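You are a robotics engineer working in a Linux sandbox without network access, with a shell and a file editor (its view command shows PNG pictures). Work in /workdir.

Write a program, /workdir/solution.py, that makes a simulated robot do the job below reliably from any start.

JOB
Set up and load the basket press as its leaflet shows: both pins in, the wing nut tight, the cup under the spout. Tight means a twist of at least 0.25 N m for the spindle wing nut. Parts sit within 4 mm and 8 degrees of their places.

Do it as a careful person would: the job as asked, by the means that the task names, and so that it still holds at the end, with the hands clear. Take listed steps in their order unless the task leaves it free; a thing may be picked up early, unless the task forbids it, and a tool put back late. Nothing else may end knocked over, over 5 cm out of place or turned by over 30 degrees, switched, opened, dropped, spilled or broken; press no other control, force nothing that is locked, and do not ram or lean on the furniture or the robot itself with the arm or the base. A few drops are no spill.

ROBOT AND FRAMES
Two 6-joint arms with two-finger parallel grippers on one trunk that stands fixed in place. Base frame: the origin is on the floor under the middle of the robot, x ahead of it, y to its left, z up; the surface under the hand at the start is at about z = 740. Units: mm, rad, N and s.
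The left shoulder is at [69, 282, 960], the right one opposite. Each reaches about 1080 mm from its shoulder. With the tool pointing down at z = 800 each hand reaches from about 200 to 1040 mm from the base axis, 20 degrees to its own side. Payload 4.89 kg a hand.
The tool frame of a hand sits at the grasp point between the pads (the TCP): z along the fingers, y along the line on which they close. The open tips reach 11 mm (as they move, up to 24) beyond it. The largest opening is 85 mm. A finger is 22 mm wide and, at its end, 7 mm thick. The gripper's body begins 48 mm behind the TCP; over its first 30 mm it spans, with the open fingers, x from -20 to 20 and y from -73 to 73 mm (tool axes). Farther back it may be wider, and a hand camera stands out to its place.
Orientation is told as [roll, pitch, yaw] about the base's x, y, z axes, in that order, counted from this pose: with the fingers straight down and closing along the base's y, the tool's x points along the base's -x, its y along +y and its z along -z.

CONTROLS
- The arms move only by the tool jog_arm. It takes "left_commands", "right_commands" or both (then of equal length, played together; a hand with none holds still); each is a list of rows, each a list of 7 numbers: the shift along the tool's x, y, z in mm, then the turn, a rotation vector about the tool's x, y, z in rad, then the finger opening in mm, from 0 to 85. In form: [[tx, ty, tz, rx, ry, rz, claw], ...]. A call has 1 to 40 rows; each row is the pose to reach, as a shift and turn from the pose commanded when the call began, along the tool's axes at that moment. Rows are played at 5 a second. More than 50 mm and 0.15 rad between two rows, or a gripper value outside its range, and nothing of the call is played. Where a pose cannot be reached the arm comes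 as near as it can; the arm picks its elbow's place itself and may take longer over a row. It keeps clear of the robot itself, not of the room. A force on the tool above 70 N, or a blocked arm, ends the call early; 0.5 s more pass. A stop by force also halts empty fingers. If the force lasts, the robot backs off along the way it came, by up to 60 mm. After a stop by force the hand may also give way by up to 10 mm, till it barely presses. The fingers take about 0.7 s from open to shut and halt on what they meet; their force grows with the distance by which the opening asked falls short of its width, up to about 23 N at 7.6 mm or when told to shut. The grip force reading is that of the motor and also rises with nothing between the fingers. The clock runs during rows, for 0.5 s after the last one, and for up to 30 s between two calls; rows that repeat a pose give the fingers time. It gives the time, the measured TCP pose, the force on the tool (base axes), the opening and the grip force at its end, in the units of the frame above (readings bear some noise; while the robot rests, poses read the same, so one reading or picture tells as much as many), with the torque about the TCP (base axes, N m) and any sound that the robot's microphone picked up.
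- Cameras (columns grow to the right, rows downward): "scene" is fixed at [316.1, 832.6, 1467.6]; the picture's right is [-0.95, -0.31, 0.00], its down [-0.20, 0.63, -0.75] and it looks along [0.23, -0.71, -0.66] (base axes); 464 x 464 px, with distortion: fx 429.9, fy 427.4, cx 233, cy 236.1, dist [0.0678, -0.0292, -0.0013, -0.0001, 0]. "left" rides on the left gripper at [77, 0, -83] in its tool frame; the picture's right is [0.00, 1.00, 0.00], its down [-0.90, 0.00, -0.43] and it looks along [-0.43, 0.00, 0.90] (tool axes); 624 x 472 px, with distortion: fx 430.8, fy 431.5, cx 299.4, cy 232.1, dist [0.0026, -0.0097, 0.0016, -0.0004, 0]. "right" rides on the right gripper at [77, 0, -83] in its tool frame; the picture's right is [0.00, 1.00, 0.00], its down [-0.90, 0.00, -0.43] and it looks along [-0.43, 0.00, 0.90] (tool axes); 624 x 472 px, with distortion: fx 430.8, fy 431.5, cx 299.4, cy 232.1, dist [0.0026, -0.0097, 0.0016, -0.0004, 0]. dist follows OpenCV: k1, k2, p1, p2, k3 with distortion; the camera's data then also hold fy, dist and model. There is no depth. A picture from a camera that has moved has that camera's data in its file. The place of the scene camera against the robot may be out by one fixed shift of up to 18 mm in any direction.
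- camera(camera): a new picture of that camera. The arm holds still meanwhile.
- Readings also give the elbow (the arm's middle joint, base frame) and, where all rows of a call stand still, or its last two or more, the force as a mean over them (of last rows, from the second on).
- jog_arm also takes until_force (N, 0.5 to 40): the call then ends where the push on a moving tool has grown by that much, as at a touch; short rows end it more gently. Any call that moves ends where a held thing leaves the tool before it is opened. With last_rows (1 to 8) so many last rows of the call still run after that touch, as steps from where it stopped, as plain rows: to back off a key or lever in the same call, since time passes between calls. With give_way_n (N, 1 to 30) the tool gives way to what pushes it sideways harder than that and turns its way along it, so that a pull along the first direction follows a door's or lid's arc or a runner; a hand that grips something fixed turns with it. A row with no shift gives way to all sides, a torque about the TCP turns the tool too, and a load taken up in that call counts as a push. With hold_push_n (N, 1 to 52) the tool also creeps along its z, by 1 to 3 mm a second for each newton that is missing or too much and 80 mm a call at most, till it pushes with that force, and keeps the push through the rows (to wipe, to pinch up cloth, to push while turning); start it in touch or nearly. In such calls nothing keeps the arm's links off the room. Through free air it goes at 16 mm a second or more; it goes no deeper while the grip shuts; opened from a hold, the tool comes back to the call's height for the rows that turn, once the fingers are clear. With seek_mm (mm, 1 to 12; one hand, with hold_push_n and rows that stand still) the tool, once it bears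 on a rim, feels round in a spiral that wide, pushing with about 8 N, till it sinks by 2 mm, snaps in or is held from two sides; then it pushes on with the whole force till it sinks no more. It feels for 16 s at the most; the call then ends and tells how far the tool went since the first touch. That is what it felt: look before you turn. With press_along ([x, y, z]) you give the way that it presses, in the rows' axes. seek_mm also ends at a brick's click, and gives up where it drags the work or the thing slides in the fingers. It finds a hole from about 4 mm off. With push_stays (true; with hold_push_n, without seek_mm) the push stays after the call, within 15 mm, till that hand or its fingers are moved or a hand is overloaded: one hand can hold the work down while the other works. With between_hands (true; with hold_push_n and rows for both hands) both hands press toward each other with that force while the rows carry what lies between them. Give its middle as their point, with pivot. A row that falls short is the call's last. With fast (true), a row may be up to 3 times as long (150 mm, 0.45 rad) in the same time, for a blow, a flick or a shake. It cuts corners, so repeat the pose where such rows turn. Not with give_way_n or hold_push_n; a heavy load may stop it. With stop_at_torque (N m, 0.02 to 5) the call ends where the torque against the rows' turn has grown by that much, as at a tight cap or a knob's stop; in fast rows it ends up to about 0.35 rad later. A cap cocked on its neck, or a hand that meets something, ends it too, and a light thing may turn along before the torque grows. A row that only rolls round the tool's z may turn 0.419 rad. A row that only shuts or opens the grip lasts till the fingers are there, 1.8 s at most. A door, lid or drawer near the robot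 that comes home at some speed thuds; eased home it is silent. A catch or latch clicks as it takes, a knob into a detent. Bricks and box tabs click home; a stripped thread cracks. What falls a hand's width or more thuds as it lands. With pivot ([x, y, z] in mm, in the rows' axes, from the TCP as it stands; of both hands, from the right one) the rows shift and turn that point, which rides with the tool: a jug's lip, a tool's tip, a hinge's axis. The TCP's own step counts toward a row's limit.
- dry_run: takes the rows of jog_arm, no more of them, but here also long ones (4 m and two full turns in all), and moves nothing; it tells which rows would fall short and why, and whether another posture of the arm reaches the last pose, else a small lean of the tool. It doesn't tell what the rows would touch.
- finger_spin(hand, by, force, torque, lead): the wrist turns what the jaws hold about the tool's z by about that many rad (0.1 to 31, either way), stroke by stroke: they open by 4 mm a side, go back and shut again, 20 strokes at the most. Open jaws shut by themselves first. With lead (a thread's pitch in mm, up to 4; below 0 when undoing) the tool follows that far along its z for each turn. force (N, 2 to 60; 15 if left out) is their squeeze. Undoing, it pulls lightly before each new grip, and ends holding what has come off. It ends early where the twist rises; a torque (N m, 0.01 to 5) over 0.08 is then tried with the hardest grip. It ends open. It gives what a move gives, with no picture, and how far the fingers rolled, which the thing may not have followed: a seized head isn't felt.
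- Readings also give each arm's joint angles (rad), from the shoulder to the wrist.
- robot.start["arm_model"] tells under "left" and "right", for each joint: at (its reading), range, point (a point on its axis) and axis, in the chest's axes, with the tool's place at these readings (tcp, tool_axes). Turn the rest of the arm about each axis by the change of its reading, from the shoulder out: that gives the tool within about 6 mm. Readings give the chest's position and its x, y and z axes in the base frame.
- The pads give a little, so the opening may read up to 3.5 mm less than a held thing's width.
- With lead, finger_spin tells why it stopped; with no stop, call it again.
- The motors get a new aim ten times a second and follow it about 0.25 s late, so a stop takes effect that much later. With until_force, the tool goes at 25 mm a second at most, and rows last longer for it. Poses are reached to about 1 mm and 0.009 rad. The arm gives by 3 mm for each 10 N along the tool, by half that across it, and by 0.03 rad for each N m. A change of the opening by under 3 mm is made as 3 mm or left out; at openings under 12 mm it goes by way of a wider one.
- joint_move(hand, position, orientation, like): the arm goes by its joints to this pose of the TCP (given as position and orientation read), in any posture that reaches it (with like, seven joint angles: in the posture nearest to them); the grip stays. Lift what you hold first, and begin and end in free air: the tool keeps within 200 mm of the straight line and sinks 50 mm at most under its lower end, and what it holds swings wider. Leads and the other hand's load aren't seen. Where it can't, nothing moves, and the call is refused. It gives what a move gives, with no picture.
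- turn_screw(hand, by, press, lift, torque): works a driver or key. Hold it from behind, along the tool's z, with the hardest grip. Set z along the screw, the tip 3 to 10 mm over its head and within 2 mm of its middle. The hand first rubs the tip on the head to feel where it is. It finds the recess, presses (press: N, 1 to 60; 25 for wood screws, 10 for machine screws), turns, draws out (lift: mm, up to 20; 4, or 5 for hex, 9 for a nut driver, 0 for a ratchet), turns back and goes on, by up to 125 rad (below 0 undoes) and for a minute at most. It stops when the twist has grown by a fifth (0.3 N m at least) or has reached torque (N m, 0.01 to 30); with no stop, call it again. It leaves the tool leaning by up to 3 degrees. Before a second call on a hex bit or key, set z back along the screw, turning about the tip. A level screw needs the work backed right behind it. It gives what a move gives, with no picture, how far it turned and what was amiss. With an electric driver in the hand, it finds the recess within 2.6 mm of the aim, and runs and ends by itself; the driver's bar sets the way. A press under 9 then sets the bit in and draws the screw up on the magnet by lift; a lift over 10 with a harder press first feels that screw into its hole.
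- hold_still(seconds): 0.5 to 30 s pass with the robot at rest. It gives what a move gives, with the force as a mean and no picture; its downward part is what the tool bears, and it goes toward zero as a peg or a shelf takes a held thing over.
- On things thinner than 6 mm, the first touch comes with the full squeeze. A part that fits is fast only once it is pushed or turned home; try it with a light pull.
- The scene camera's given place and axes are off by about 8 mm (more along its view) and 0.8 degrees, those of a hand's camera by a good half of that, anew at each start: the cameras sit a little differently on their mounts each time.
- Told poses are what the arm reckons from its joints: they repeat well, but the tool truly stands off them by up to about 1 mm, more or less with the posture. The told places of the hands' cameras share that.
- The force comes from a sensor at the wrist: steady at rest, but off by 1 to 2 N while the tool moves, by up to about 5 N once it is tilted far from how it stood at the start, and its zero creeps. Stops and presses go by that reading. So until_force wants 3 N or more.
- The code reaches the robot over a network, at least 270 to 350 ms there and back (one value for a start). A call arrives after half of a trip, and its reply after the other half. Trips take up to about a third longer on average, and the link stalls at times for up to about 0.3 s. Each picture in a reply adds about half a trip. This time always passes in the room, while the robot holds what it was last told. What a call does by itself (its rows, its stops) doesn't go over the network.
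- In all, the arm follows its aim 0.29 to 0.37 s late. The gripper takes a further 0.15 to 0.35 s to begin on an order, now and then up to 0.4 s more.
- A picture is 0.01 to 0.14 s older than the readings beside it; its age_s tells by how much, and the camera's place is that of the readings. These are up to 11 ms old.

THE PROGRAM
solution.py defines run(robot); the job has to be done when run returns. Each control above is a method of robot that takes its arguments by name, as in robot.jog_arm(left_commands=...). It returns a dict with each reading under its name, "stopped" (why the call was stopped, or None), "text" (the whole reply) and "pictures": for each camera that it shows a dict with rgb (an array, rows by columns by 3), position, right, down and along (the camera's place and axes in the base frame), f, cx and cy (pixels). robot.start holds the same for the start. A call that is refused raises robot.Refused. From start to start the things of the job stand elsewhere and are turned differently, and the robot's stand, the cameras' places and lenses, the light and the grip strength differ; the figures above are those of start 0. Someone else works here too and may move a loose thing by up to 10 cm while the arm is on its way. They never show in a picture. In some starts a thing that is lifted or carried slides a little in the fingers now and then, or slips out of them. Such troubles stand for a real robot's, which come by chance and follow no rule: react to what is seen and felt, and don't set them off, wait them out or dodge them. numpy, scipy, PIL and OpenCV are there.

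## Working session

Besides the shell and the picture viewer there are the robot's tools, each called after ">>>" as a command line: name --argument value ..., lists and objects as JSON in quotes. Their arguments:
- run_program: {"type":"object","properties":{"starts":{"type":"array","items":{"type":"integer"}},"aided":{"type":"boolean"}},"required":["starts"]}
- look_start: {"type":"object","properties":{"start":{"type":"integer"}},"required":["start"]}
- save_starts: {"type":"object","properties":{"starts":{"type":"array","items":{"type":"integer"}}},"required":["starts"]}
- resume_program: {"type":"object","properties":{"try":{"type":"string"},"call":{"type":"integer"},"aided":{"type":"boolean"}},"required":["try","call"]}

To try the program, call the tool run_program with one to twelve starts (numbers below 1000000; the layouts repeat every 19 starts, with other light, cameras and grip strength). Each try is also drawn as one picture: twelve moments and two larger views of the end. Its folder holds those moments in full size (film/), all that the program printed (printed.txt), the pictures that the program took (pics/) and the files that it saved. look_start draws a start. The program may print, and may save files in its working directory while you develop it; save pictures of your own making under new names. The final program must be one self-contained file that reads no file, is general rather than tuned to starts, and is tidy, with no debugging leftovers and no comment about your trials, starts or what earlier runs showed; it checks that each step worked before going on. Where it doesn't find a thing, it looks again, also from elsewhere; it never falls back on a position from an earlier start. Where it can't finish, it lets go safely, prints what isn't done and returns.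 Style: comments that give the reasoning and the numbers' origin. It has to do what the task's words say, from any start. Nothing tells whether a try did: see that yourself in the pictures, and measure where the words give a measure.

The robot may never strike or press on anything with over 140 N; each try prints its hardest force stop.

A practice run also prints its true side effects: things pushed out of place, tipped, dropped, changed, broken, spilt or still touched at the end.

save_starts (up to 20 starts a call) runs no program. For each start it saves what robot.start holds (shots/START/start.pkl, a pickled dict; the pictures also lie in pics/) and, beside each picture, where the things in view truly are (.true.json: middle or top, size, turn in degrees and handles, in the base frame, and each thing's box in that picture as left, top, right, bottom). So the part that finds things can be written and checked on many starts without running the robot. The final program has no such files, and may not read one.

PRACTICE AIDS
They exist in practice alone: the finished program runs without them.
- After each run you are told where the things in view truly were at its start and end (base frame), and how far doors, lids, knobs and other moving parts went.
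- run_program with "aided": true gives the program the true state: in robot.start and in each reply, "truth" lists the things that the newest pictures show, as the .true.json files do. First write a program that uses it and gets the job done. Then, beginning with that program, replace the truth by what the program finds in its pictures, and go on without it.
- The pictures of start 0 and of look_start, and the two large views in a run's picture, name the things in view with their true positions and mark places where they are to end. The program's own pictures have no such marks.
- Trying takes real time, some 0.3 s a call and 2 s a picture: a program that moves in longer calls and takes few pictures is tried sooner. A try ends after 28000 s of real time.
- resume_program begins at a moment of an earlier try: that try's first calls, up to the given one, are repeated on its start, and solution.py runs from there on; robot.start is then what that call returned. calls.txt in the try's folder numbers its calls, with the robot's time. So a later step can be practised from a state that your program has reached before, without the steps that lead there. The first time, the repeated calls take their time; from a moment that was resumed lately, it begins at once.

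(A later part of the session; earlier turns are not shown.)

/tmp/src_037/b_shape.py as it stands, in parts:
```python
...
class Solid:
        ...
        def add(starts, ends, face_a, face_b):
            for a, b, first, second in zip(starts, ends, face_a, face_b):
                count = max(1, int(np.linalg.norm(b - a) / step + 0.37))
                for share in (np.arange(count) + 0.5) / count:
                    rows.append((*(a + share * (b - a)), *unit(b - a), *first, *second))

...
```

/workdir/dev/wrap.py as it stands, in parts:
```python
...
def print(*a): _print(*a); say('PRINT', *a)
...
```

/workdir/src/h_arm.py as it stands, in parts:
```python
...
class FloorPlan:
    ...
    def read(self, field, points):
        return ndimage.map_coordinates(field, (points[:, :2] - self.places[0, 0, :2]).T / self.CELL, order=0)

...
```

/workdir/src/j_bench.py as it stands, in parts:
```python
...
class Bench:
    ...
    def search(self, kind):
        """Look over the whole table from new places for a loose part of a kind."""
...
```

```bash
cd /workdir; cat src/i_plan.py
```

```text
# --------------------------------------------------------------------------------------
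# Planning: where each part goes, the ways to hold it, and the choice among them.
# --------------------------------------------------------------------------------------
HOVER = 85.0  # from this far behind a grasp, the part lies in the middle of the hand's picture
LEANS = np.radians([0, 12, -12, 24, -24, 36, -36, 48, -48])


class Grasp:
    """A way to hold a part: the tool's pose in the part's frame, and the width between the pads."""

    def __init__(self, tool, width, play, cost):
        self.tool, self.width, self.cost = tool, width, cost
        self.opening = min(WIDE, width + 2 * play)  # on the way to the part
        self.release = min(self.opening, width + 7)


def pinches(spot, axis, width, bite, cost=0.0, leans=LEANS, play=6.0, down=-UP):
    """Grasps from above that close on a spot along an axis, leaning about that axis.

    The pads' lowest corner ends bite mm under the spot; a leaning pad meets the spot near that
    corner. Spot, axis and the way down are given in the part's frame.
    """
    frame = pose(spot)
    across = unit(np.cross(axis, down))
    frame[:3, :3] = np.c_[across, axis, np.cross(across, axis)]
    grasps = []
    for lean in leans:
        aside = 9.6 * np.sin(lean)
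        depth = (bite - (11 - abs(aside)) * abs(np.sin(lean))) / np.cos(lean)
        tool = frame @ pose(turn=(0, lean, 0)) @ pose((aside, 0, depth - tip_reach(width)))
        grasps += [Grasp(tool @ flat(yaw=flip), width, play, cost + 1.5 * lean ** 2) for flip in (0, np.pi)]
    return grasps


ROUND = [level(k * np.pi / 12) for k in range(12)]
STAVE_GAPS = {k: level(k * np.pi / 10) for k in range(-4, 5)}

# The grasps with which upright parts go into the press.
# A half is held by its wall, at a gap between two staves, so that each pad lies on both.
HALF_GRASPS = [grasp for k in range(-3, 4) for bite, cost in ((12, 0), (6, 0.5))
               for grasp in pinches(56.3 * STAVE_GAPS[k] + (HALF_HEIGHT - 9) * UP, STAVE_GAPS[k],
                                    7.5, bite, cost + 0.06 * k * k, LEANS[:7], play=7)]
GRASPS = {
    BLACK_HALF: HALF_GRASPS,
    SILVER_HALF: HALF_GRASPS,
    # Bags and boards are held across, beside the notch, where the inner finger clears the spindle.
    MASH_BAG: [grasp for y in (-26, -22, 22, 26)
               for grasp in pinches((24.5, y, BAG_HEIGHT - 12), X, 46, 9, 0.1 * (abs(y) - 22), play=8)],
    HALF_MOON: [grasp for y in (-26, -22, 22, 26) for grasp in pinches((25, y, 8), X, 48, 6, 0.1 * (abs(y) - 22))],
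    PRESS_BLOCK: pinches((0, 0, 15), X, 73.4, 7) + [
        grasp for x in (-24, 0, 24) for grasp in pinches((x, 0, 16), Y, 21.4, 8, 0.3 + abs(x) / 50)],
    THRUST_PLATE: [grasp for axis in ROUND for grasp in pinches((0, 0, 16), axis, 32, 5.5)],
    WING_NUT: pinches((0, 0, 13), Y, 28.4, 8) + pinches((0, 0, 14), X, 59.2, 7, 0.5),
    # Held near the pads' edge, the cup goes under the spout with 7 mm more room for the hand.
    MUST_CUP: [grasp for axis in ROUND for grasp in pinches((0, 0, 30), axis, 47, 8)] + [
        grasp for axis in ROUND for side in (-7, 7)
        for grasp in pinches(30 * UP + side * np.cross(UP, axis), axis, 47, 10, 1.5, leans=(0.08 * np.sign(side),))],
    # A pin lies flat and has to stand: the hand's leans before and after add up to a right angle.
    BASKET_PIN: pinches((0, 0, 10), Y, 14, 5.5, down=X,
                        leans=np.radians([0, 10, -10, 20, -20, 27, -27, 34, -34, 45, -45, 54, -54])),
}
# An easel is held in the middle of its panel's top edge, between the struts.
EASEL_GRASPS = pinches((146, 256, 0), level(-np.pi / 6), 3, 18, play=14, down=-level(np.pi / 3))

# All the lines on which a part can be pinched at all, as (spot, axis, width): for one that is
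# hemmed in or has fallen over.
HALF_LINES = ([(56.3 * axis + z * UP, axis, 7.5) for axis in STAVE_GAPS.values() for z in (7, 36, 65)]
              + [(56.3 * axis + 36 * UP, UP, 71.6) for axis in STAVE_GAPS.values()])
LINES = {
    BLACK_HALF: HALF_LINES,
    SILVER_HALF: HALF_LINES,
    MASH_BAG: [((24.5, y, z), X, 48) for y in (-22, 0, 22) for z in (13, 26, 39)]
    + [((x, y, 26), UP, BAG_HEIGHT) for x, y in ((16, 0), (34, 0), (22, -25), (22, 25))],
    HALF_MOON: [((25, y, 7), level(turn), 50) for y in (-12, 0, 12) for turn in (-0.3, 0, 0.3)]
    + [((x, y, 7), UP, BOARD_HEIGHT) for x, y in ((17, 0), (40, 0), (12, -30), (12, 30))],
    PRESS_BLOCK: [((0, 0, 13), X, 73.4)] + [((x, 0, 13), axis, width) for x in (-28, 0, 28)
                                            for axis, width in ((Y, 21.4), (UP, BLOCK_HEIGHT))],
    THRUST_PLATE: [((0, 0, z), axis, width) for axis in ROUND for z, width in ((16, 32), (4.5, 67.8))]
    + [(side * 28 * axis + 4 * UP, UP, 8.2) for axis in ROUND[::2] for side in (-1, 1)],
    WING_NUT: [((0, 0, 11), axis, 28.4) for axis in ROUND[4:9]] + [((0, 0, 14), X, 59.2), ((0, 0, 11), UP, 22)]
    + [((x, 0, 14), Y, 7.6) for x in (-27, 27)],
    MUST_CUP: [((0, 0, z), axis, width) for axis in ROUND for z, width in ((12, 44), (30, 47))] + [((0, 0, 21), UP, 41.5)],
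    BASKET_PIN: [((0, 0, z), level(np.pi / 2 + turn), width) for turn in (-0.2, 0, 0.2)
                 for z, width in ((22, 14), (10, 14), (-2, 14), (-14, 5.8), (-26, 5.8))]
    + [((0, y, -7), UP, PIN_SHAFT + PIN_HEAD) for y in (-6, 0, 6)],
}


def spare_grasps(thing, table):
    """Grasps on all of a thing's lines that are level enough as it lies now."""
    down, grasps = -thing.pose[2, :3], []
    for (spot, axis, width), play in itertools.product(LINES[thing.kind], (5.5, 3.2)):
        slope = abs(down @ axis)
        # The lower finger's outer edge stays 1.3 mm over the table.
        room = apply(thing.pose, spot)[2] - table - 1.3 - (width / 2 + play + 7) * slope
        for bite in {min(room, 9.0), min(room, 4.0)}:
            if slope < 0.6 and bite > 1.5:
                grasps += pinches(spot, axis, width, bite, 4 / bite + 0.1 * (5.5 - play) + slope, play=play, down=down)
    return grasps


class Place:
    """Where a part belongs, in the press's frame.

    mouth: the height from which on the part has to be well lined up.
    above: the height from which it comes straight down.
    drop: the fingers do not fit into the basket beside this part, so they let go at its rim.
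    entry: the part comes down that far to the side of its place and then moves in.
    thread: the part is let go that far above its place, and then screwed down.
    """

    def __init__(self, name, kind, T, mouth, above=SPINDLE_TOP + 18, drop=False, entry=(0, 0, 0), thread=0.0):
        self.name, self.kind, self.pose, self.mouth, self.above = name, kind, T, mouth, above
        self.drop, self.entry, self.thread = drop, np.array(entry, float), thread
        self.free_turn = kind is BASKET_PIN or kind is WING_NUT or not kind.repeats
        count = 24 if self.free_turn else kind.repeats
        self.variants = [T @ flat(z=thread, yaw=2 * np.pi * k / count) for k in range(count)]
        self.thing, self.done = None, False

    def error(self, T):
        """How far the middle of a part at T is from its place (mm), and how far it is turned (rad)."""
        D, middle = inv(self.pose) @ T, self.kind.shape.middle
        turn = 0.0 if self.free_turn else wrap(yaw_of(D), 2 * np.pi / self.kind.repeats)
        return np.linalg.norm(apply(D, middle) - middle), np.hypot(turn, tilt_of(D))


BOARD_LEVEL = FLOOR + BAG_HEIGHT
BLOCK_LEVEL = BOARD_LEVEL + BOARD_HEIGHT
PLATE_LEVEL = BLOCK_LEVEL + BLOCK_HEIGHT
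NUT_LEVEL = PLATE_LEVEL + PLATE_HEIGHT
FIRST_TURN = 1.5  # the nut is turned this far onto the thread before it is let go


def leaflet():
    """The leaflet's steps in their order. The back of the press is its side away from the spout."""
    sides = (("back", 0), ("front", np.pi))
    return [
        Place("black-hooped half", BLACK_HALF, flat(z=FLOOR), FLOOR + 3),
        # The halves meet with hardly a gap, and the tray leaves 8 mm round them.
        Place("silver-hooped half", SILVER_HALF, flat(z=FLOOR, yaw=np.pi), FLOOR + 3, entry=(-4, 0, 0)),
        *(Place(f"{name} pin", BASKET_PIN, flat(0, y, FLOOR + SILVER_LUG_TOP), FLOOR + SILVER_LUG_TOP)
          for name, y in (("first", -POST_Y), ("second", POST_Y))),
        *(Place(f"{name} mash bag", MASH_BAG, flat(z=FLOOR, yaw=yaw), RIM, drop=True) for name, yaw in sides),
        *(Place(f"{name} board", HALF_MOON, flat(z=BOARD_LEVEL, yaw=yaw), RIM, drop=True) for name, yaw in sides),
        *(Place(f"{name} block", PRESS_BLOCK, flat(0, y, BLOCK_LEVEL), RIM) for name, y in (("first", 20), ("second", -20))),
        Place("thrust plate", THRUST_PLATE, flat(z=PLATE_LEVEL), SPINDLE_TOP),
        Place("wing nut", WING_NUT, flat(z=NUT_LEVEL), SPINDLE_TOP, thread=SPINDLE_TOP - 4 - NUT_LEVEL),
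        # The spout overhangs the cup's rim by 9 mm.
        Place("cup", MUST_CUP, flat(CUP_X, 0, CUP_LEVEL), CUP_LEVEL, above=82, entry=(-15, 0, 0))]


def tightness(room):
    """What a clearance costs: nothing from 8 mm on, and under 1 mm it will not do."""
    return np.inf if room < 1 else max(0.0, 8 - room) ** 2 / 16


def strain(arm, T):
    """What a posture costs: a nearly straight elbow or a wrist near its end leaves no way to correct."""
    joints = arm.kinematics.solve(T, arm.world.slack)
    if joints is None:
        return np.inf
    return 2 * max(0.0, 0.7 - joints[2]) + max(0.0, abs(joints[5]) - 2.4) + max(0.0, abs(joints[4] - np.pi / 2) - 0.7)


def slant_of(T):
    """How far the z axis of a tool or camera is from pointing straight down."""
    return np.pi - tilt_of(T)


def taking_cost(arm, thing, grasp):
    """The cost of taking a thing where it lies."""
    tool = thing.pose @ grasp.tool
    cost = strain(arm, tool) + 2 * max(0.0, slant_of(tool @ arm.mount) - 0.5) ** 2  # steep views measure best
    for failed in arm.world.failed:  # the more it is like a grasp that did not work, the worse
        cost += max(0.0, 2 - min(np.dot(gap(grasp.tool @ flat(yaw=flip), failed.tool), (0.1, 6)) for flip in (0, np.pi)))
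    for T, opening, ignore in ((tool, grasp.opening, ()), (tool, grasp.width, (thing,)),
                               *((tool @ flat(z=-back), grasp.opening, ()) for back in (15, 35, 55)),
                               (tool @ flat(z=-HOVER), WIDE, ()), (shifted(tool, 40 * UP), grasp.width, (thing,)),
                               (shifted(tool, 100 * UP), grasp.width, (thing,))):
        if cost < np.inf:
            cost += tightness(arm.room(T, opening, ignore) + 3 * (T is not tool))
    return cost


def release_pose(world, place, target, hold, width):
    """The pose at which a part is let go that lies at hold in the tool's frame."""
    if place is None or not place.drop:
        return target
    tips = apply(target @ inv(hold), gripper_balls(round(width))[:, :3])[:, 2].min()
    return shifted(target, max(0.0, world.press.pose[2, 3] + RIM + 1.5 - tips) * UP)


def giving_cost(arm, thing, grasp, target, place=None):
    """The cost of bringing a thing down to a pose, in the press or on the table."""
    world = arm.world
    tool = release_pose(world, place, target, inv(grasp.tool), grasp.width) @ grasp.tool
    ignore = [thing]
    if place and place.drop:
        ignore += [other for other in world.things if other.place and other.kind in HALVES]
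    rise = max(60.0, world.table + place.above + 2 - target[2, 3]) if place else 100.0
    cost = strain(arm, tool) + 0.03 * (tool[2, 3] - (target @ grasp.tool)[2, 3])
    stations = [shifted(tool, height * UP) for height in (0, 25, rise)]
    if place and place.kind is BASKET_PIN:
        # From some 28 degrees off the pin's axis the camera sees the point past the head, and
        # sees it shift against the hole whichever way.
        sight = unit((tool @ arm.mount)[:3, 3] - target[:3, 3])
        cost += 8 * (np.arccos(sight[2]) - 0.5) ** 2
    if place and place.entry.any():
        stations += [shifted(T, world.press.pose[:3, :3] @ place.entry) for T in stations]
    if place and place.thread:
        stations += [target @ flat(z=z, yaw=-turn) @ grasp.tool
                  for z, turn in ((0, FIRST_TURN / 2), (0, FIRST_TURN), (60, FIRST_TURN))]
    for T in stations:
        if cost < np.inf:
            cost += tightness(arm.room(T, grasp.release, ignore) + 3 * (T[2, 3] > tool[2, 3] + 1))
    return cost


def fingertips(spots):
    """Tool poses in which the shut fingertips bear on one of these spots from above, upright or leaning."""
    return [flat(*spot, heading) @ TOOL_DOWN @ pose(turn=(0, lean, 0)) @ pose((11 * np.sign(lean), 0, -tip_reach(0)))
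            for spot in spots for heading in np.arange(24) * np.pi / 12 for lean in np.arange(-7, 8) * 0.13]


def summits(thing, spots):
    """The points at which the shut fingertips would come to bear on a thing, over those spots where they would."""
    heights = thing.middle[2] + np.arange(thing.shape.radius, -thing.shape.radius, -1)
    for x, y, _ in spots:
        layers = np.array([ring(5, z) + (x, y, 0) for z in heights]).reshape(-1, 3)
        inside = thing.shape.distance(apply(inv(thing.pose), layers)) < 0.5
        if inside.reshape(len(heights), -1).any(0).all():
            yield x, y, layers[inside.argmax(), 2]


def touching_cost(arm, thing, T, motions=()):
    """The cost of coming down on a thing with the shut fingertips, and of sliding it through some motions."""
    cost = strain(arm, T)
    stations = [(shifted(T, height * UP), ()) for height in (9, 35, 70)]
    for tool, ignore in stations + [(motion @ T, [thing]) for motion in (np.eye(4), *motions)]:
        if cost < np.inf:
            cost += tightness(arm.room(tool, 0, ignore))
    return cost


def cheapest(options, best=(np.inf, None)):
    """The (cost, choice) that costs least, of (least cost, choice, function that gives the rest)."""
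    for least, choice, rest in sorted(options, key=lambda option: option[0]):
        if least < best[0]:
            best = min(best, (least + rest(), choice), key=lambda pair: pair[0])
    return best


def usable(holds, cost_of):
    """The (cost, arm, grasp) that can be done, the cheapest first."""
    costs = [(grasp.cost + cost_of(arm, grasp), arm, grasp) for arm, grasp in holds]
    return sorted((entry for entry in costs if entry[0] < np.inf), key=lambda entry: entry[0])


def easel_hold(arms, easel, goal):
    """The (arm, grasp) with which an easel is best slid to a pose, or None."""
    start, costs = easel.pose, []
    for easel.pose in (goal, start):
        costs.append([grasp.cost + taking_cost(arm, easel, grasp) for arm in arms for grasp in EASEL_GRASPS])
    costs = np.sum(costs, axis=0)
    return list(itertools.product(arms, EASEL_GRASPS))[costs.argmin()] if costs.min() < np.inf else None


def hands_apart(first, second):
    """Whether a second hand can come to a part that the first one holds, and the first one leave."""
    stations = [(0, first.opening, 0, second.opening), (0, first.width, 0, second.width),
                (0, first.width, 25, second.opening), (0, first.width, 50, WIDE), (0, first.width, HOVER, WIDE),
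                (25, first.opening, 0, second.width), (50, first.opening, 0, second.width)]
    # The fingers' points lie 5 mm apart, so less than that may already be a touch.
    return all(ball_gap(moved(first.tool @ flat(z=-back), gripper_balls(round(opening))),
                        moved(second.tool @ flat(z=-away), gripper_balls(round(other)))) > 6
               for back, opening, away, other in stations)


def meeting_pose(giver, thing, first, second):
    """A pose of the thing in the air at which both arms can hold it, or None."""
    taker = giver.other

    def rest(T):
        stations = [(giver, T @ first.tool @ flat(z=-back)) for back in (0, 60)]
        stations += [(taker, T @ second.tool @ flat(z=-back)) for back in (0, HOVER)]
        if min(arm.room(tool, WIDE, [thing]) for arm, tool in stations) < 20:
            return np.inf
        joints = [arm.kinematics.solve(tool) for arm, tool in stations]
        near = min(ball_gap(np.vstack(giver.kinematics.balls(joints[0])), taker.body(joints[2])),
                   ball_gap(np.vstack(taker.kinematics.balls(joints[2])), giver.body(joints[0])))
        return 0.0 if near > 25 else np.inf

    rng = np.random.default_rng(2)
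    poses = [pose(rng.uniform((420, -200, 180), (700, 200, 400)) + giver.world.table * UP, turn)
             for turn in Rotation.random(1500, 3).as_rotvec()]
    return cheapest((strain(giver, T @ first.tool) + strain(taker, T @ second.tool) + slant_of(T @ second.tool) / 4,
                     T, functools.partial(rest, T)) for T in poses)[1]


class Plans:
    """The ways to get a thing to a place or nearer to it. Each gives its (cost, details)."""

    def __init__(self, arms, thing, place, spots):
        self.arms, self.thing, self.place, self.spots = arms, thing, place, spots
        self.world = arms[0].world
        self.targets = [self.world.press.pose @ variant for variant in place.variants]
        self.holds = list(itertools.product(arms, GRASPS[thing.kind]))

    def takings(self):
        spare = itertools.product(self.arms, spare_grasps(self.thing, self.world.table))
        return usable([*self.holds, *spare], lambda arm, grasp: taking_cost(arm, self.thing, grasp))

    def givings(self):
        return usable(self.holds, lambda arm, grasp: min(giving_cost(arm, self.thing, grasp, T, self.place)
                                                         for T in self.targets))

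    def wanted(self):
        """The (cost, arm, grasp) to make room for: any usual hold, or if one is free, those that set the thing in."""
        holds = [(grasp.cost, arm, grasp) for arm, grasp in self.holds]
        if self.onward_cost(self.thing.pose, holds) > 3:
            return holds
        return [(cost - self.givings[0][0], arm, grasp) for cost, arm, grasp in self.givings]

    def onward_cost(self, T, options):
        """What the cheapest of some (cost, arm, grasp) would cost if the thing lay at T."""
        start, self.thing.pose = self.thing.pose, T
        cost = cheapest((cost, arm, functools.partial(taking_cost, arm, self.thing, grasp))
                        for cost, arm, grasp in options)[0]
        self.thing.pose = start
        return cost

    def direct(self):
        """In one go: (arm, grasp, target, place)."""
        thing, place, best = self.thing, self.place, (np.inf, None)
        for arm, grasp in sorted(self.holds, key=lambda hold: hold[1].cost):
            if grasp.cost < best[0]:
                cost = grasp.cost + taking_cost(arm, thing, grasp)
                best = cheapest(((cost, (arm, grasp, T, place), functools.partial(giving_cost, arm, thing, grasp, T, place))
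                                 for T in self.targets), best)
        return best

    def way_round(self):
        """Lay it down upright where a direct move can follow: (arm, grasp, spot)."""
        firsts = [entry for entry in self.takings if slant_of(self.thing.kind.rest @ entry[2].tool) < 1.0]
        best = (np.inf, None)
        for rank, T in enumerate(self.spots if firsts and self.givings else ()):
            cost, details = cheapest((cost, (arm, grasp, T), functools.partial(giving_cost, arm, self.thing, grasp, T))
                                     for cost, arm, grasp in firsts)
            if cost + self.givings[0][0] < best[0]:
                best = min(best, (cost + self.onward_cost(T, self.givings), details), key=lambda pair: pair[0])
            if best[0] < firsts[0][0] + self.givings[0][0] + 1.5 + rank / 100:  # the longer the search, the less choosy
                break
        return best[0] + 0.5, best[1]

    def hand_over(self):
        """Pass a part to the other hand: (arm, grasp, other's grasp, pose).

        That sets a fallen part upright, or gives a part to the only arm that can set it in.
        """
        kind, able = self.thing.kind, {arm for cost, arm, grasp in self.givings}
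        firsts = [entry for entry in self.takings if not kind.upright(self.thing.pose) or able == {entry[1].other}]
        seconds = sorted((grasp for grasp in GRASPS[kind] if slant_of(kind.rest @ grasp.tool) < 0.5),
                         key=lambda grasp: grasp.cost)
        pairs = ((cost, arm, first, second) for cost, arm, first in firsts
                 for second in itertools.islice((grasp for grasp in seconds if hands_apart(first, grasp)), 2))
        for cost, arm, first, second in itertools.islice(pairs, 60):
            if (T := meeting_pose(arm, self.thing, first, second)) is not None:
                return cost + 6, (arm, first, second, T)
        return np.inf, None

    def drag(self):
        """Slide a part under the shut fingertips: (arm, touch, motion).

        An upright one goes to where it can be grasped. A fallen one goes into the open, where
        it no longer leans on anything.
        """
        thing, world = self.thing, self.world
        fallen = not thing.kind.upright(thing.pose)
        if not fallen and apply(thing.pose, thing.shape.corners)[:, 2].max() > world.table + 30:  # it would tip over
            return np.inf, None
        spots = [thing.middle, apply(thing.pose, thing.shape.solids[0].corners.mean(0)),  # of a pin, that is its head
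                 *(thing.middle + 30 * level(k * np.pi / 6) for k in range(12))]
        starts = [(touching_cost(arm, thing, T) + slant_of(T), arm, T)
                  for T in fingertips(summits(thing, spots)) for arm in self.arms]
        starts = [(cost, arm, T) for cost, arm, T in starts if cost < np.inf and arm.room(T @ flat(z=-HOVER), WIDE) > 3]
        margin = min(8, world.clearance(moved(thing.pose, thing.balls()), [thing]) - 1)
        for distance, heading in itertools.product((40, 80, 120, 160, 200), np.arange(24) * np.pi / 12):
            way = [pose(share * level(heading)) for share in range(10, distance + 1, 10)]
            swept = [moved(motion @ thing.pose, thing.balls()) for motion in way]
            if (starts and world.clearance(np.vstack(swept), [thing]) > margin
                    and world.floor_plan.bare_room(np.vstack(swept[3:])).min() > 0):
                if (world.clearance(swept[-1], [thing]) > 25 if fallen
                        else self.onward_cost(way[-1] @ thing.pose, self.wanted) < 3):
                    cost, details = cheapest((least, (arm, inv(thing.pose) @ T, way[-1]),
                                              functools.partial(touching_cost, arm, thing, T, way[1::2]))
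                                             for least, arm, T in starts)
                    if details:
                        return cost + 8, details
        return np.inf, None

    def make_way(self):
        """Slide an easel aside that keeps the arms from the thing: (easel, its new pose)."""
        world, options, wanted = self.world, [], self.wanted

        def rest(easel, goal):
            start, easel.pose = easel.pose, goal
            cost = self.onward_cost(self.thing.pose, wanted)
            easel.pose = start
            return cost if cost < 4 and easel_hold(self.arms, easel, goal) else np.inf

        for easel in [thing for thing in world.things if thing.shape is EASEL and thing not in world.fixed]:
            for x, y, turn in itertools.product((-100, -60, 0, 60, 100), (-70, 0, 70), (-0.3, 0, 0.3)):
                way = steps(easel.pose, easel.pose @ inv(EASEL_REST) @ flat(x, y, yaw=turn) @ EASEL_REST, 15)
                swept = np.vstack([moved(T, easel.balls()) for T in way])
                # Close round the easel, the floor plan shows only its shade.
                beyond = (swept[:, 2] < world.table + 30) & (EASEL.distance(apply(inv(easel.pose), swept[:, :3])) > 30)
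                if world.clearance(swept, [easel]) > 8 and (world.floor_plan.bare_room(swept[beyond]) > 0).all():
                    options.append((10 + np.hypot(x, y) / 100 + abs(turn), (easel, way[-1]),
                                    functools.partial(rest, easel, way[-1])))
        return cheapest(options)
```

```bash
cd /workdir; cat src/j_bench.py; cat dev/wrap.py
```

```text
# --------------------------------------------------------------------------------------
# Knowing the table: a survey with both hand cameras, and a fresh look before each grasp.
# --------------------------------------------------------------------------------------
AREA = np.array([(170, -700), (1200, 700)])  # all that the arms can reach of the table
SURROUNDS = AREA + ((0, -300), (100, 300))  # an easel that stands here may still reach into that
STOCK = {SILVER_HALF: 1, BLACK_HALF: 1, MASH_BAG: 2, HALF_MOON: 2, THRUST_PLATE: 1, WING_NUT: 1,
         MUST_CUP: 1, BASKET_PIN: 2, PIN_HOLDER: 1, PRESS_BLOCK: 2}
SEEN = 0.3  # the least support of a fit to a part that is looked at closely


class Bench:
    """The two arms, and what they know of the table."""

    def __init__(self, robot):
        self.world = World(TABLE)
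        self.arms = [Arm(robot, side, self.world) for side in ("left", "right")]
        self.arms[0].other, self.arms[1].other = self.arms[::-1]
        self.old_views, self.old_poses = [], {}  # the survey's views, and where they show each part

    def park(self, arm):
        if not arm.held and gap(arm.tool, arm.aside)[0] > 20:
            arm.travel(arm.aside, WIDE)

    def visit(self, arm, T):
        """The view from a tool pose, in a list that is empty if the arm cannot get there."""
        try:
            self.park(arm.other)
            arm.travel(T, WIDE)
        except Trouble:
            return []
        return [arm.look()]

    def sweep_table(self, shift=0.0):
        """Views of the whole table from above; the hand turns between them, for the calibration."""
        views = []
        for arm in self.arms:
            for x, y, heading, slant in ((400, 450, 0.2, 0), (420, 130, -0.9, 0), (670, 110, 0.6, 0.1), (950, 120, -0.5, 0.5),
                                         (900, 450, 0.1, 0.4), (640, 520, 1.2, 0.2)):
                target = (x + shift, arm.outward * (y - shift), self.world.table)
                views += self.visit(arm, arm.aimed(target, 490, arm.outward * heading + shift / 100, slant))
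        return views

    def look_round(self, arm, target, distance, count, slants=(-0.5, -0.15, 0.2, 0.55), start=None, screens=()):
        """Views of a point from as different sides as the arm can reach, beginning near the pose start.

        They look past the easels, and past the (shape, pose) pairs in screens.
        """
        def apart(A, B):
            return np.dot(gap(A @ arm.mount, B @ arm.mount), (1, 60))

        start = arm.tool if start is None else start
        screens = [*screens, *self.world.easels()]
        options = [arm.aimed(target, distance, heading, slant)
                   for heading in np.arange(12) * np.pi / 6 for slant in slants]
        options = [T for T in options if arm.room(T, WIDE) > 20 and not any(
            shape.hides(apply(inv(U), [target]), (inv(U) @ T @ arm.mount)[:3, 3])[0] for shape, U in screens)]
        views, visited = [], []
        while options and len(views) < count:
            ranks = [-min(apart(T, U) for U in visited) if visited else apart(T, start) for T in options]
            visited.append(options.pop(int(np.argmin(ranks))))
            views += self.visit(arm, visited[-1])
        return views

    def look_at(self, target, distance, count, screens=()):
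        """Views of a point by the nearer arm, and by the other one as far as they are too few."""
        views = []
        for arm in sorted(self.arms, key=lambda arm: np.linalg.norm(target - arm.kinematics.base)):
            views += self.look_round(arm, target, distance, count - len(views), screens=screens)
        return views

    def survey(self):
        """Find the press, set the cameras right on it, then find the easels and the parts."""
        world, views = self.world, []
        for shift in (0, 90, -70):
            views += self.sweep_table(shift)
            if not views:
                continue
            learn_wood(views, world.table)
            guesses = Chart(views, *AREA, world.table).matches(THE_PRESS, THE_PRESS.rests[0])[:1]
            if guesses:
                press = fit(PRESS, guesses[0], views, (5, 5, 0.01, 1e-5, 1e-5, 0.04))[0]
                press, support = calibrate(press, views, (6, 3, 1.5))
                if support > 0.5:
                    break
        else:
            raise Trouble("the press was not found")
        world.press = Thing(PRESS, press)
        world.things = [world.press]
        while len(world.things) < 5:
            T = Chart(views, *SURROUNDS, world.table, world.bulk([world.press])).easel()
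            if T is None:
                break
            world.things.append(Thing(EASEL, T, margin=3.0))
        with self.wary():
            for arm in self.arms[::-1]:  # only close views tell a camera's shift from its turn
                views += self.look_round(arm, apply(press, (-30, 0, 70)), 235, 5)
        world.press.pose = calibrate(press, views, (4, 2, 1, 0))[0]
        world.table = world.press.pose[2, 3]
        chart = Chart(views, *AREA, world.table, world.easels())
        for kind in STOCK:
            finds = chart.find(kind, world.bulk(), kind.rests[:1])[:STOCK[kind]]
            world.things += [Thing(kind.shape, T, kind) for quality, T in finds if quality > kind.bar]
        world.floor_plan = FloorPlan(Chart(views, *SURROUNDS, world.table, world.easels()), world.things)
        with self.wary():
            self.track_down(views)
        self.old_views, self.old_poses = views, {thing: thing.pose for thing in world.things if thing.kind}

    @contextlib.contextmanager
    def wary(self):
        """Keep the arms over the tallest loose part, as long as it is unsure what lies where."""
        self.world.unseen = HALF_HEIGHT + 10
        try:
            yield
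        finally:
            self.world.unseen = 0.0

    def missing(self, kind):
        return STOCK[kind] - sum(thing.kind is kind for thing in self.world.things)

    def examine(self, kind, lead, views, bar):
        """Add the part that close views show near a pose, however it lies, if there is one."""
        world, point = self.world, apply(lead, kind.shape.middle)
        if close := self.look_at(point, 200 + kind.shape.radius, 3, world.bulk()):
            views = [view for view in views if view.shows(point[None], world.easels())[0]][:5]
            quality, T = Hunt(kind, views + close, world.table, world.bulk()).identify(lead, close)
            if quality > bar and (kind is not BASKET_PIN or shows_brass(T, close)):
                world.things.append(Thing(kind.shape, world.raised(kind.shape, right_way_up(kind, T, close)), kind))

    def track_down(self, views):
        """Look closely at what has the outline of a missing part that lies on the table."""
        world = self.world
        chart = Chart(views, *AREA, world.table, world.bulk())  # it may lie where most views are blocked
        for kind in filter(self.missing, STOCK):
            for quality, T in chart.find(kind, world.bulk(), kind.rests, 6)[:3]:
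                if self.missing(kind) and quality > 0.5 * kind.bar:
                    self.examine(kind, T, [], 0.9 * kind.bar)

    def revisit(self, olds):
        """Take some of the survey's views again; returns pairs of the new and the old one."""
        return [(view, old) for old in sorted(olds, key=self.old_views.index) for arm in self.arms if arm.lens is old.lens
                for view in self.visit(arm, old.pose @ inv(arm.mount @ arm.lens.offset))]

    def take_stock(self, pairs, least):
        """See whether the loose things are still there, and look closely at what is new since the survey."""
        world, views = self.world, [view for view, old in pairs]
        for thing in [thing for thing in world.things if thing.kind and not thing.place]:
            if sum(view.shows(thing.middle[None], world.bulk([thing]))[0] for view in views) > 1:
                try:
                    self.see_again(thing, views)
                except Lost:
                    world.things.remove(thing)
        gone = [(thing.shape, T) for thing, T in self.old_poses.items()
                if thing not in world.things or gap(thing.pose, T)[0] > 5]
        for view, old in pairs:
            view.news = changes(view, old, world.table, gone)
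        for kind in filter(self.missing, STOCK):
            for lead in itertools.islice(Hunt(kind, views, world.table, world.bulk()).leads(least), 4):
                self.examine(kind, lead, views, 0.75 * kind.bar)  # what is new is hardly a look-alike
                if not self.missing(kind):
                    break

    def review(self, point):
        """Look round a point, where something may have been moved or have fallen, and if need be everywhere."""
        round_it = np.vstack([ring(radius, self.world.table) for radius in (40, 150)]) + point * (1, 1, 0)
        olds = sorted(self.old_views, key=lambda old: -old.shows(round_it, self.world.easels()).sum())
        pairs = []
        with self.wary():
            for some, least in ((olds[:5], 0.2), (olds[5:], 0.12)):  # faint leads wait till all is seen
                pairs += self.revisit(some)
                self.take_stock(pairs, least)
                if not any(map(self.missing, STOCK)):
                    return
            if pairs:
                self.track_down([view for view, old in pairs])

    def search(self, kind):
        """Look over the whole table from new places for a loose part of a kind."""
        for shift in (60, -50):
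            with self.wary():
                if views := self.sweep_table(shift):
                    self.track_down(views)
            if any(thing.kind is kind and not thing.place for thing in self.world.things):
                return
        raise Stuck(f"a {kind.name} was not found")

    def see_again(self, thing, views):
        """Fit a loose thing anew."""
        kind, world = thing.kind, self.world
        axes, spread = flat(*thing.middle, yaw_of(thing.pose @ inv(kind.rest))), [3, 3, 0.1, 1e-5, 1e-5, 0.08]
        # Only two views tell how a fallen part leans, and whether a pin lies with one end raised.
        if len(views) > 1 and not kind.upright(thing.pose):
            spread[2:] = 1, 0.06, 0.06, 0.1
        elif len(views) > 1 and kind is BASKET_PIN:
            spread[2:] = 1, 1e-5, 0.08, 0.1
        guesses = [thing.pose]
        if kind is BASKET_PIN:  # one wide search may end on the gleam or the shadow that run along it
            guesses, spread[1] = [shifted(thing.pose, y * axes[:3, 1]) for y in range(-6, 7, 2)], 0.7
        poses, supports = zip(*(fit(thing.shape, T, views, spread, world.bulk([thing]), axes) for T in guesses))
        likenesses = kind.likeness(poses, views, [view.open_pixels() for view in views])
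        best = np.argmax(supports * likenesses ** 0.5)
        if supports[best] * likenesses[best] ** 0.15 < SEEN:
            raise Lost(thing, f"the {kind.name} is not where it had been")
        thing.pose = world.raised(thing.shape, right_way_up(kind, poses[best], views))

    def see_press(self, views):
        """The press as these views have it: this takes out what the arm is off by in this posture."""
        press = self.world.press
        T, support = fit(PRESS, press.pose, views, (0.4, 0.4, 0.2, 1e-5, 1e-5, 0.001), self.world.bulk([press]))
        return T if support > 0.4 else press.pose

    def free_spots(self, thing, rest):
        """Poses on bare table in which a thing can be laid down: a few roomy ones, then many tighter ones."""
        world, centred = self.world, shifted(rest, -apply(rest, thing.shape.middle) * (1, 1, 0))
        reach = np.linalg.norm(apply(centred, thing.shape.corners)[:, :2], axis=1).max()
        middle, spots = np.array([520, 0, world.table]), []  # both arms reach well here
        for stride, fingers, room, count in ((10, 40, 35, 12), (6, 28, 15, 100)):
            places = world.floor_plan.places[::stride, ::stride].reshape(-1, 3)
            places = places[world.floor_plan.bare_room(places) > max(reach, fingers)]
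            ranks = np.linalg.norm(places - middle, axis=1) + 0.3 * np.linalg.norm(places - thing.middle, axis=1)
            clear = (place for place in places[np.argsort(ranks)]
                     if world.clearance(np.array([(*place + 20 * UP, reach)]), [thing]) > room)
            spots += itertools.islice(clear, count)
        return [flat(*spot, yaw) @ centred for spot in spots for yaw in np.arange(8) * np.pi / 4]



# ---------------- development wrapper (never part of the final file) ----------------
import pickle, time as _time, traceback, base64, zlib, os
np.set_printoptions(precision=2, suppress=True, linewidth=200)
LOG = []; TRUTH = {}; STATE = dict(calls=0, clock=0)
class Spy:
    def __init__(s, r): s.r = r; s.start = r.start; s.Refused = r.Refused
    def __getattr__(s, name):
        def call(**k):
            rep = getattr(s.r, name)(**k); STATE['calls'] += 1
            STATE['clock'] = rep.get('clock', STATE['clock'])
            if rep.get('truth') is not None and name == 'camera': TRUTH['now'] = rep['truth']
            entry = (name, k, {a: b for a, b in rep.items() if a != 'text' or rep.get('stopped')})
            if KEEP: pickle.dump(entry, STREAM); STREAM.flush()
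            LOG.append((name, k, {a: b for a, b in entry[2].items() if a != 'pictures'})); del LOG[:-20]
            if name != 'camera':
                side = 'left' if 'left_commands' in k or k.get('hand') == 'left' else 'right'
                snd = [l for l in rep['text'].splitlines() if 'sound' in l.lower() or 'heard' in l.lower()]
                if rep['stopped'] or snd or VERBOSE:
                    say('   ', name, side, len(k.get(side + '_commands', ())), {a: b for a, b in k.items() if 'commands' not in a}, np.array(rep[side + '_position']), 'F', np.array(rep[side + '_force']), 'T', np.array(rep[side + '_wrist_torque']), 'op', rep[side + '_opening'], rep[side + '_grasp_force'], (rep['stopped'] or '')[:70], *snd)
            return rep
        return call
STREAM = open('log.stream', 'wb')
_print = print; TRACE = open('trace.txt', 'w')
def say(*a): _print(' '.join(' '.join(map(str, (f"[{STATE['calls']} {STATE['clock']:.0f}s]", *a))).replace('np.float64', '').replace('array', '').split()), file=TRACE, flush=True)
def print(*a): _print(*a); say('PRINT', *a)
def brief(T): return f"{T[:3,3]} {np.degrees(turn_of(T))}"
NAMES = {id(k.shape): k.name for k in STOCK}; NAMES[id(PRESS)] = 'press'; NAMES[id(EASEL)] = 'easel'
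FITS = []; QUIET = [False]
_fit = fit
def fit(shape, guess, views, spread, others=(), axes=None):
    T, s = _fit(shape, guess, views, spread, others, axes)
    if views and not QUIET[0] and not (shape is NUT and s < 0.5 and len(others)):
        say('  fit', NAMES.get(id(shape)), f'{len(views)}v sup {s:.2f} moved', apply(T, shape.middle) - apply(guess, shape.middle), np.degrees(turn_of(T @ inv(guess))))
        v = views[0]; im = np.clip(v.image, 0, 255).astype(np.uint8)[..., ::-1].copy()
        pts = apply(T, shape.points[shape.seen_from(apply(inv(T), v.eye))]); pts = pts[v.shows(pts, others)]
        for p in np.rint(v.project(pts)).astype(int): im[p[1], p[0]] = (0, 255, 0)
        cv2.imwrite(f"fit_{STATE['calls']:03d}_{len(FITS):03d}_{NAMES.get(id(shape),'x').split()[-1]}.png", im); FITS.append(1)
    return T, s
def quiet(cls, name):
    f = getattr(cls, name)
    def g(*a, **k):
        old = QUIET[0]; QUIET[0] = True
        try: return f(*a, **k)
        finally: QUIET[0] = old
    setattr(cls, name, g)
quiet(Bench, 'survey'); quiet(Hunt, 'identify'); quiet(Chart, 'find')
_calibrate = calibrate
def calibrate(press, views, reaches):
    P, s = _calibrate(press, views, reaches)
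    say('calibrate', len(views), f'sup {s:.2f}', brief(P), [(l.offset[:3, 3], l.zeros * 1000) for l in dict.fromkeys(v.lens for v in views)])
    return P, s
_find = Chart.find
def find(self, kind, *a):
    r = _find(self, kind, *a); say('  find', kind.name, [(round(q, 2), apply(T, kind.shape.middle).round(), round(np.degrees(tilt_of(T)))) for q, T in r[:3]]); return r
Chart.find = find
def traced(cls, name, show):
    f = getattr(cls, name, None)
    if f is None: return
    def g(*a, **k):
        t = _time.process_time(); r = f(*a, **k); say(name, show(a, r), f'({_time.process_time()-t:.1f}s)'); return r
    setattr(cls, name, g)
traced(Job, 'slide_easel', lambda a, r: f"now {a[1].pose[:3,3]} goal {a[2][:3,3]} {gap(a[1].pose, a[2])}")
traced(Job, 'choose', lambda a, r: f"{a[1].name}: {r[0].__name__} at {r[1].middle.round()} {getattr(r[2][0], 'side', '')} " + (f"w{r[2][1].width} cost {r[2][1].cost:.2f} lean {np.degrees(slant_of(r[1].pose@r[2][1].tool)):.0f} G {brief(r[2][1].tool)}" if isinstance(r[2][1], Grasp) else brief(r[2][-1])))
traced(Job, 'take', lambda a, r: f"opening {a[1].opening} squeeze {a[1].squeeze} force {a[1].force}")
traced(Job, 'touch_down', lambda a, r: f"{r:.2f} force {a[1].force}")
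def truth_of(thing):
    key = thing.kind.name.split()[-1] if 'hooped' not in thing.kind.name else thing.kind.name.split()[0]
    c = [t for t in TRUTH.get('now', []) if key in t['name'].replace('-', ' ').split() and ('pin block' not in t['name'])]
    if not c: return ''
    t = min(c, key=lambda t: np.linalg.norm(thing.middle - t['centre'])); return f"ERR {(thing.middle - t['centre']).round(1)} TRUE {t['centre']} yaw {t['yaw']} tilt {t['tilt']}"
traced(Job, 'measure', lambda a, r: f"{a[1].name} {brief(inv(a[1].pose) @ r)} err {a[1].error(r)[0]:.1f}mm {np.degrees(a[1].error(r)[1]):.1f}deg " + truth_of(a[1].thing))
traced(Job, 'sits', lambda a, r: f"{a[1].name} {r}")
traced(Job, 'seat', lambda a, r: f"{a[2].name} {r}")
traced(Job, 'see_again', lambda a, r: f"{a[1].middle} " + truth_of(a[1]))
traced(Job, 'see_hold', lambda a, r: f"{a[1].held.middle} slide {brief(a[1].hold @ a[1].grasp.tool)} " + truth_of(a[1].held))
traced(Job, 'thread_pin', lambda a, r: f"{r} left {a[1].tool[2,3]-a[2][2,3]:.1f} force {a[1].force}")
traced(Job, 'review', lambda a, r: f"{a[1]}")
traced(Job, 'examine', lambda a, r: f'{a[1].name} {apply(a[2], a[1].shape.middle)} missing {a[0].missing(a[1])} last {brief(a[0].world.things[-1].pose)} ' + (truth_of(a[0].world.things[-1]) if a[0].world.things[-1].kind else ''))
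traced(Hunt, 'identify', lambda a, r: f'{a[0].kind.name} q {r[0]:.2f} {apply(r[1], a[0].kind.shape.middle)} tilt {np.degrees(tilt_of(r[1])):.0f}')
traced(Hunt, 'climb', lambda a, r: f'{a[0].kind.name} {len(a[0].views)}v {len(a[1])} spots score {r[0]:.2f} {apply(r[1], a[0].kind.shape.middle)}')
traced(Job, 'search', lambda a, r: f"{a[1].name}")
traced(Wrench, 'pull_tight', lambda a, r: f'{r} level {a[0].level:.1f} ' + str([l[2][a[0].arm.side + '_wrist_torque'][2] for l in LOG[-14:]]))
traced(Job, 'put_aside', lambda a, r: "")
traced(Bench, 'survey', lambda a, r: [(t.middle.round(), round(np.degrees(yaw_of(t.pose @ inv(EASEL_REST))))) for t in a[0].world.things if t.shape is EASEL])

def plan_from(plan, things):
    class C:
        grid = staticmethod(lambda cell: np.array(plan[0], float)); bare = staticmethod(lambda cell: np.array(plan[1]) > 0)
    return FloorPlan(C, [t for t in things if not t.kind and t.shape in (PRESS, EASEL)])
def dump_state(job):
    kinds = list(STOCK); w = job.world
    return dict(table=w.table, things=[(kinds.index(t.kind) if t.kind else 'P' if t.shape is PRESS else 'E', t.pose, t.margin, job.places.index(t.place) if t.place else None) for t in w.things],
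                lens=[(vars(a.lens), a.mount) for a in job.arms], plan=[x.astype(np.float32) for x in (w.floor_plan.places, w.floor_plan.room)], calls=STATE['calls'], start={k: v for k, v in job.arms[0].robot.start.items() if k in ('arm_model', 'chest position', 'chest axes')})
def load_state(job, S):
    kinds = list(STOCK); w = job.world; w.table = S['table']; w.unseen = 0; w.things = []
    for k, T, m, p in S['things']:
        t = Thing(PRESS if k == 'P' else EASEL if k == 'E' else kinds[k].shape, T, None if isinstance(k, str) else kinds[k], m)
        if p is not None: t.place = job.places[p]; job.places[p].thing = t; t.place.done = True
        w.things.append(t)
    w.press = w.things[0]; w.floor_plan = plan_from(S['plan'], w.things); STATE['calls'] = S['calls']
    for a, (l, mount) in zip(job.arms, S['lens']): vars(a.lens).update(l); a.mount = mount
_run = run
def run(robot):
    robot = Spy(robot); t0 = _time.time(); pickle.dump(robot.start, STREAM)
    class Stop(BaseException): pass
    _fill, _survey = Job.fill, Job.survey
    def fill(job, place, *a):
        k = job.places.index(place)
        if k < FIRST: return
        if k > LAST: raise Stop
        job.arms[0].send([job.arms[0].aim])
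        pickle.dump(dump_state(job), open(f'state{k}.pkl', 'wb')); say('=====', k, place.name, f'real {_time.time()-t0:.0f}s')
        return _fill(job, place, *a)
    Job.fill = fill
    if RESUME:
        S = pickle.loads(zlib.decompress(base64.b64decode(RESUME)))
        pic = dict(rgb=np.zeros((8, 8, 3)), f=1, cx=0, cy=0, right=(1, 0, 0), down=(0, 1, 0), along=(0, 0, 1), position=(0, 0, 0))
        robot.start = {**robot.start, **S['start'], 'pictures': dict(left=pic, right=pic)}
        Job.survey = lambda job: load_state(job, S)
    try: _run(robot)
    except Stop: pass
    except Exception: print(traceback.format_exc()[-1500:])
    finally:
traced(Job, 'slide', lambda a, r: f"{a[1].side} motion {(a[4] @ a[3] - a[3])[:3, 3]} {np.degrees(yaw_of(a[4])):.0f} lean {np.degrees(slant_of(a[3])):.0f}")
```

```bash
cd /workdir; ls -d runs/03[678]* | tr '\n' ' '; echo; python - <<'E'
import glob,re,collections
out=collections.defaultdict(list)
for f in sorted(glob.glob('runs/03[5-8]*/trace.txt')):
    L=open(f).read().splitlines()
    for i,l in enumerate(L):
        if '] see_hold' in l and i>2 and '] fit' in L[i-1] and '] fit' in L[i-2]:
            m=[re.search(r'fit (.*) 1v sup ([\d.]+)',x) for x in L[i-2:i]]
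            if all(m): out[m[0][1]].append((float(m[0][2]),float(m[1][2])))
import numpy as np
for k,v in out.items():
    v=np.array(v); print(k,len(v),np.percentile(v[:,0],[0,2,10,50,90]).round(2))
E
grep -h "does not lie\|cannot be set down" runs/03[5-8]*/trace.txt | cut -c1-150; df -h /workdir | tail -1; free -m
```

```text
runs/036_start113 runs/036_start200 runs/036_start201 runs/036_start202 runs/036_start203 runs/036_start204 runs/036_start205 runs/036_start206 runs/036_start207 runs/036_start208 runs/036_start209 runs/036_start210 runs/037_start211 runs/037_start212 runs/037_start213 runs/037_start214 runs/037_start215 runs/037_start216 runs/037_start217 runs/037_start218 runs/037_start219 runs/037_start220 runs/037_start221 runs/037_start222 runs/038_start223 runs/038_start224 runs/038_start225 runs/038_start226 runs/038_start227 runs/038_start228 runs/038_start229 runs/038_start230 runs/038_start231 runs/038_start232 runs/038_start233 runs/038_start234 
black-hooped half 202 [0.31 0.36 0.56 0.69 0.77]
silver-hooped half 173 [0.45 0.51 0.64 0.76 0.81]
pin 401 [0.16 0.44 0.5  0.63 0.71]
mash bag 372 [0.33 0.52 0.63 0.7  0.76]
half-moon board 292 [0.48 0.56 0.62 0.73 0.83]
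press block 208 [0.43 0.52 0.59 0.72 0.78]
thrust plate 90 [0.44 0.46 0.51 0.58 0.68]
wing nut 91 [0.3  0.33 0.37 0.44 0.53]
cup 92 [0.32 0.37 0.52 0.62 0.71]
[164 513s] PRINT black-hooped half: the black-hooped half cannot be set down as it is held
[186 633s] PRINT first pin: the pin cannot be set down as it is held
[159 489s] PRINT second pin: the pin cannot be set down as it is held
[341 1215s] PRINT second pin: the pin cannot be set down as it is held
[149 474s] PRINT second pin: the pin cannot be set down as it is held
[306 783s] PRINT wing nut: the wing nut does not lie in the fingers as it should
[152 445s] PRINT second pin: the pin cannot be set down as it is held
/dev/vda        252G   32G   50G  39% /
               total        used        free      shared  buff/cache   available
Mem:            3984         388        3571          13         298        3596
Swap:              0           0           0
```

```bash
cd /workdir; cp -r src /tmp/src_038; awk 'length>120 {print FILENAME":"FNR": "length}' src/*.py; cat dev/ed.py; python -m pyflakes --version; python - <<'E'
import ast,glob,re
s=''.join(open(f).read() for f in sorted(glob.glob('/workdir/src/[a-z]_*.py')))
t=ast.parse(s)
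names=set()
for n in ast.walk(t):
    if isinstance(n,(ast.FunctionDef,ast.ClassDef)): names.add(n.name)
    if isinstance(n,ast.Assign):
        for x in n.targets:
            for y in ast.walk(x):
                if isinstance(y,ast.Name): names.add(y.id)
                if isinstance(y,ast.Attribute): names.add(y.attr)
for n in sorted(names):
    if len(re.findall(r'\b'+n+r'\b',s))<2: print('unused',n)
E
```

```text
src/d_vision.py:212: 121
src/e_find.py:118: 122
src/e_find.py:213: 127
src/f_hunt.py:117: 122
src/g_body.py:80: 121
src/h_arm.py:160: 121
src/h_arm.py:255: 125
src/i_plan.py:82: 123
src/i_plan.py:145: 125
src/i_plan.py:175: 121
src/i_plan.py:341: 124
src/j_bench.py:37: 126
src/j_bench.py:140: 122
def sub(p,a,b,n=1):
    p=p if '/' in p else [f for f in __import__('glob').glob(f'/workdir/src/{p}_*.py')][0]
    s=open(p).read(); assert a in s,(p,a); open(p,'w').write(s.replace(a,b,n))
def span(p,a,z,b):
    """replace from the start of a up to (not including) z"""
    p=p if '/' in p else [f for f in __import__('glob').glob(f'/workdir/src/{p}_*.py')][0]
    s=open(p).read(); i=s.index(a); j=s.index(z,i+1) if z else len(s); open(p,'w').write(s[:i]+b+s[j:])
unused squeeze
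python3.13: No module named pyflakes
```

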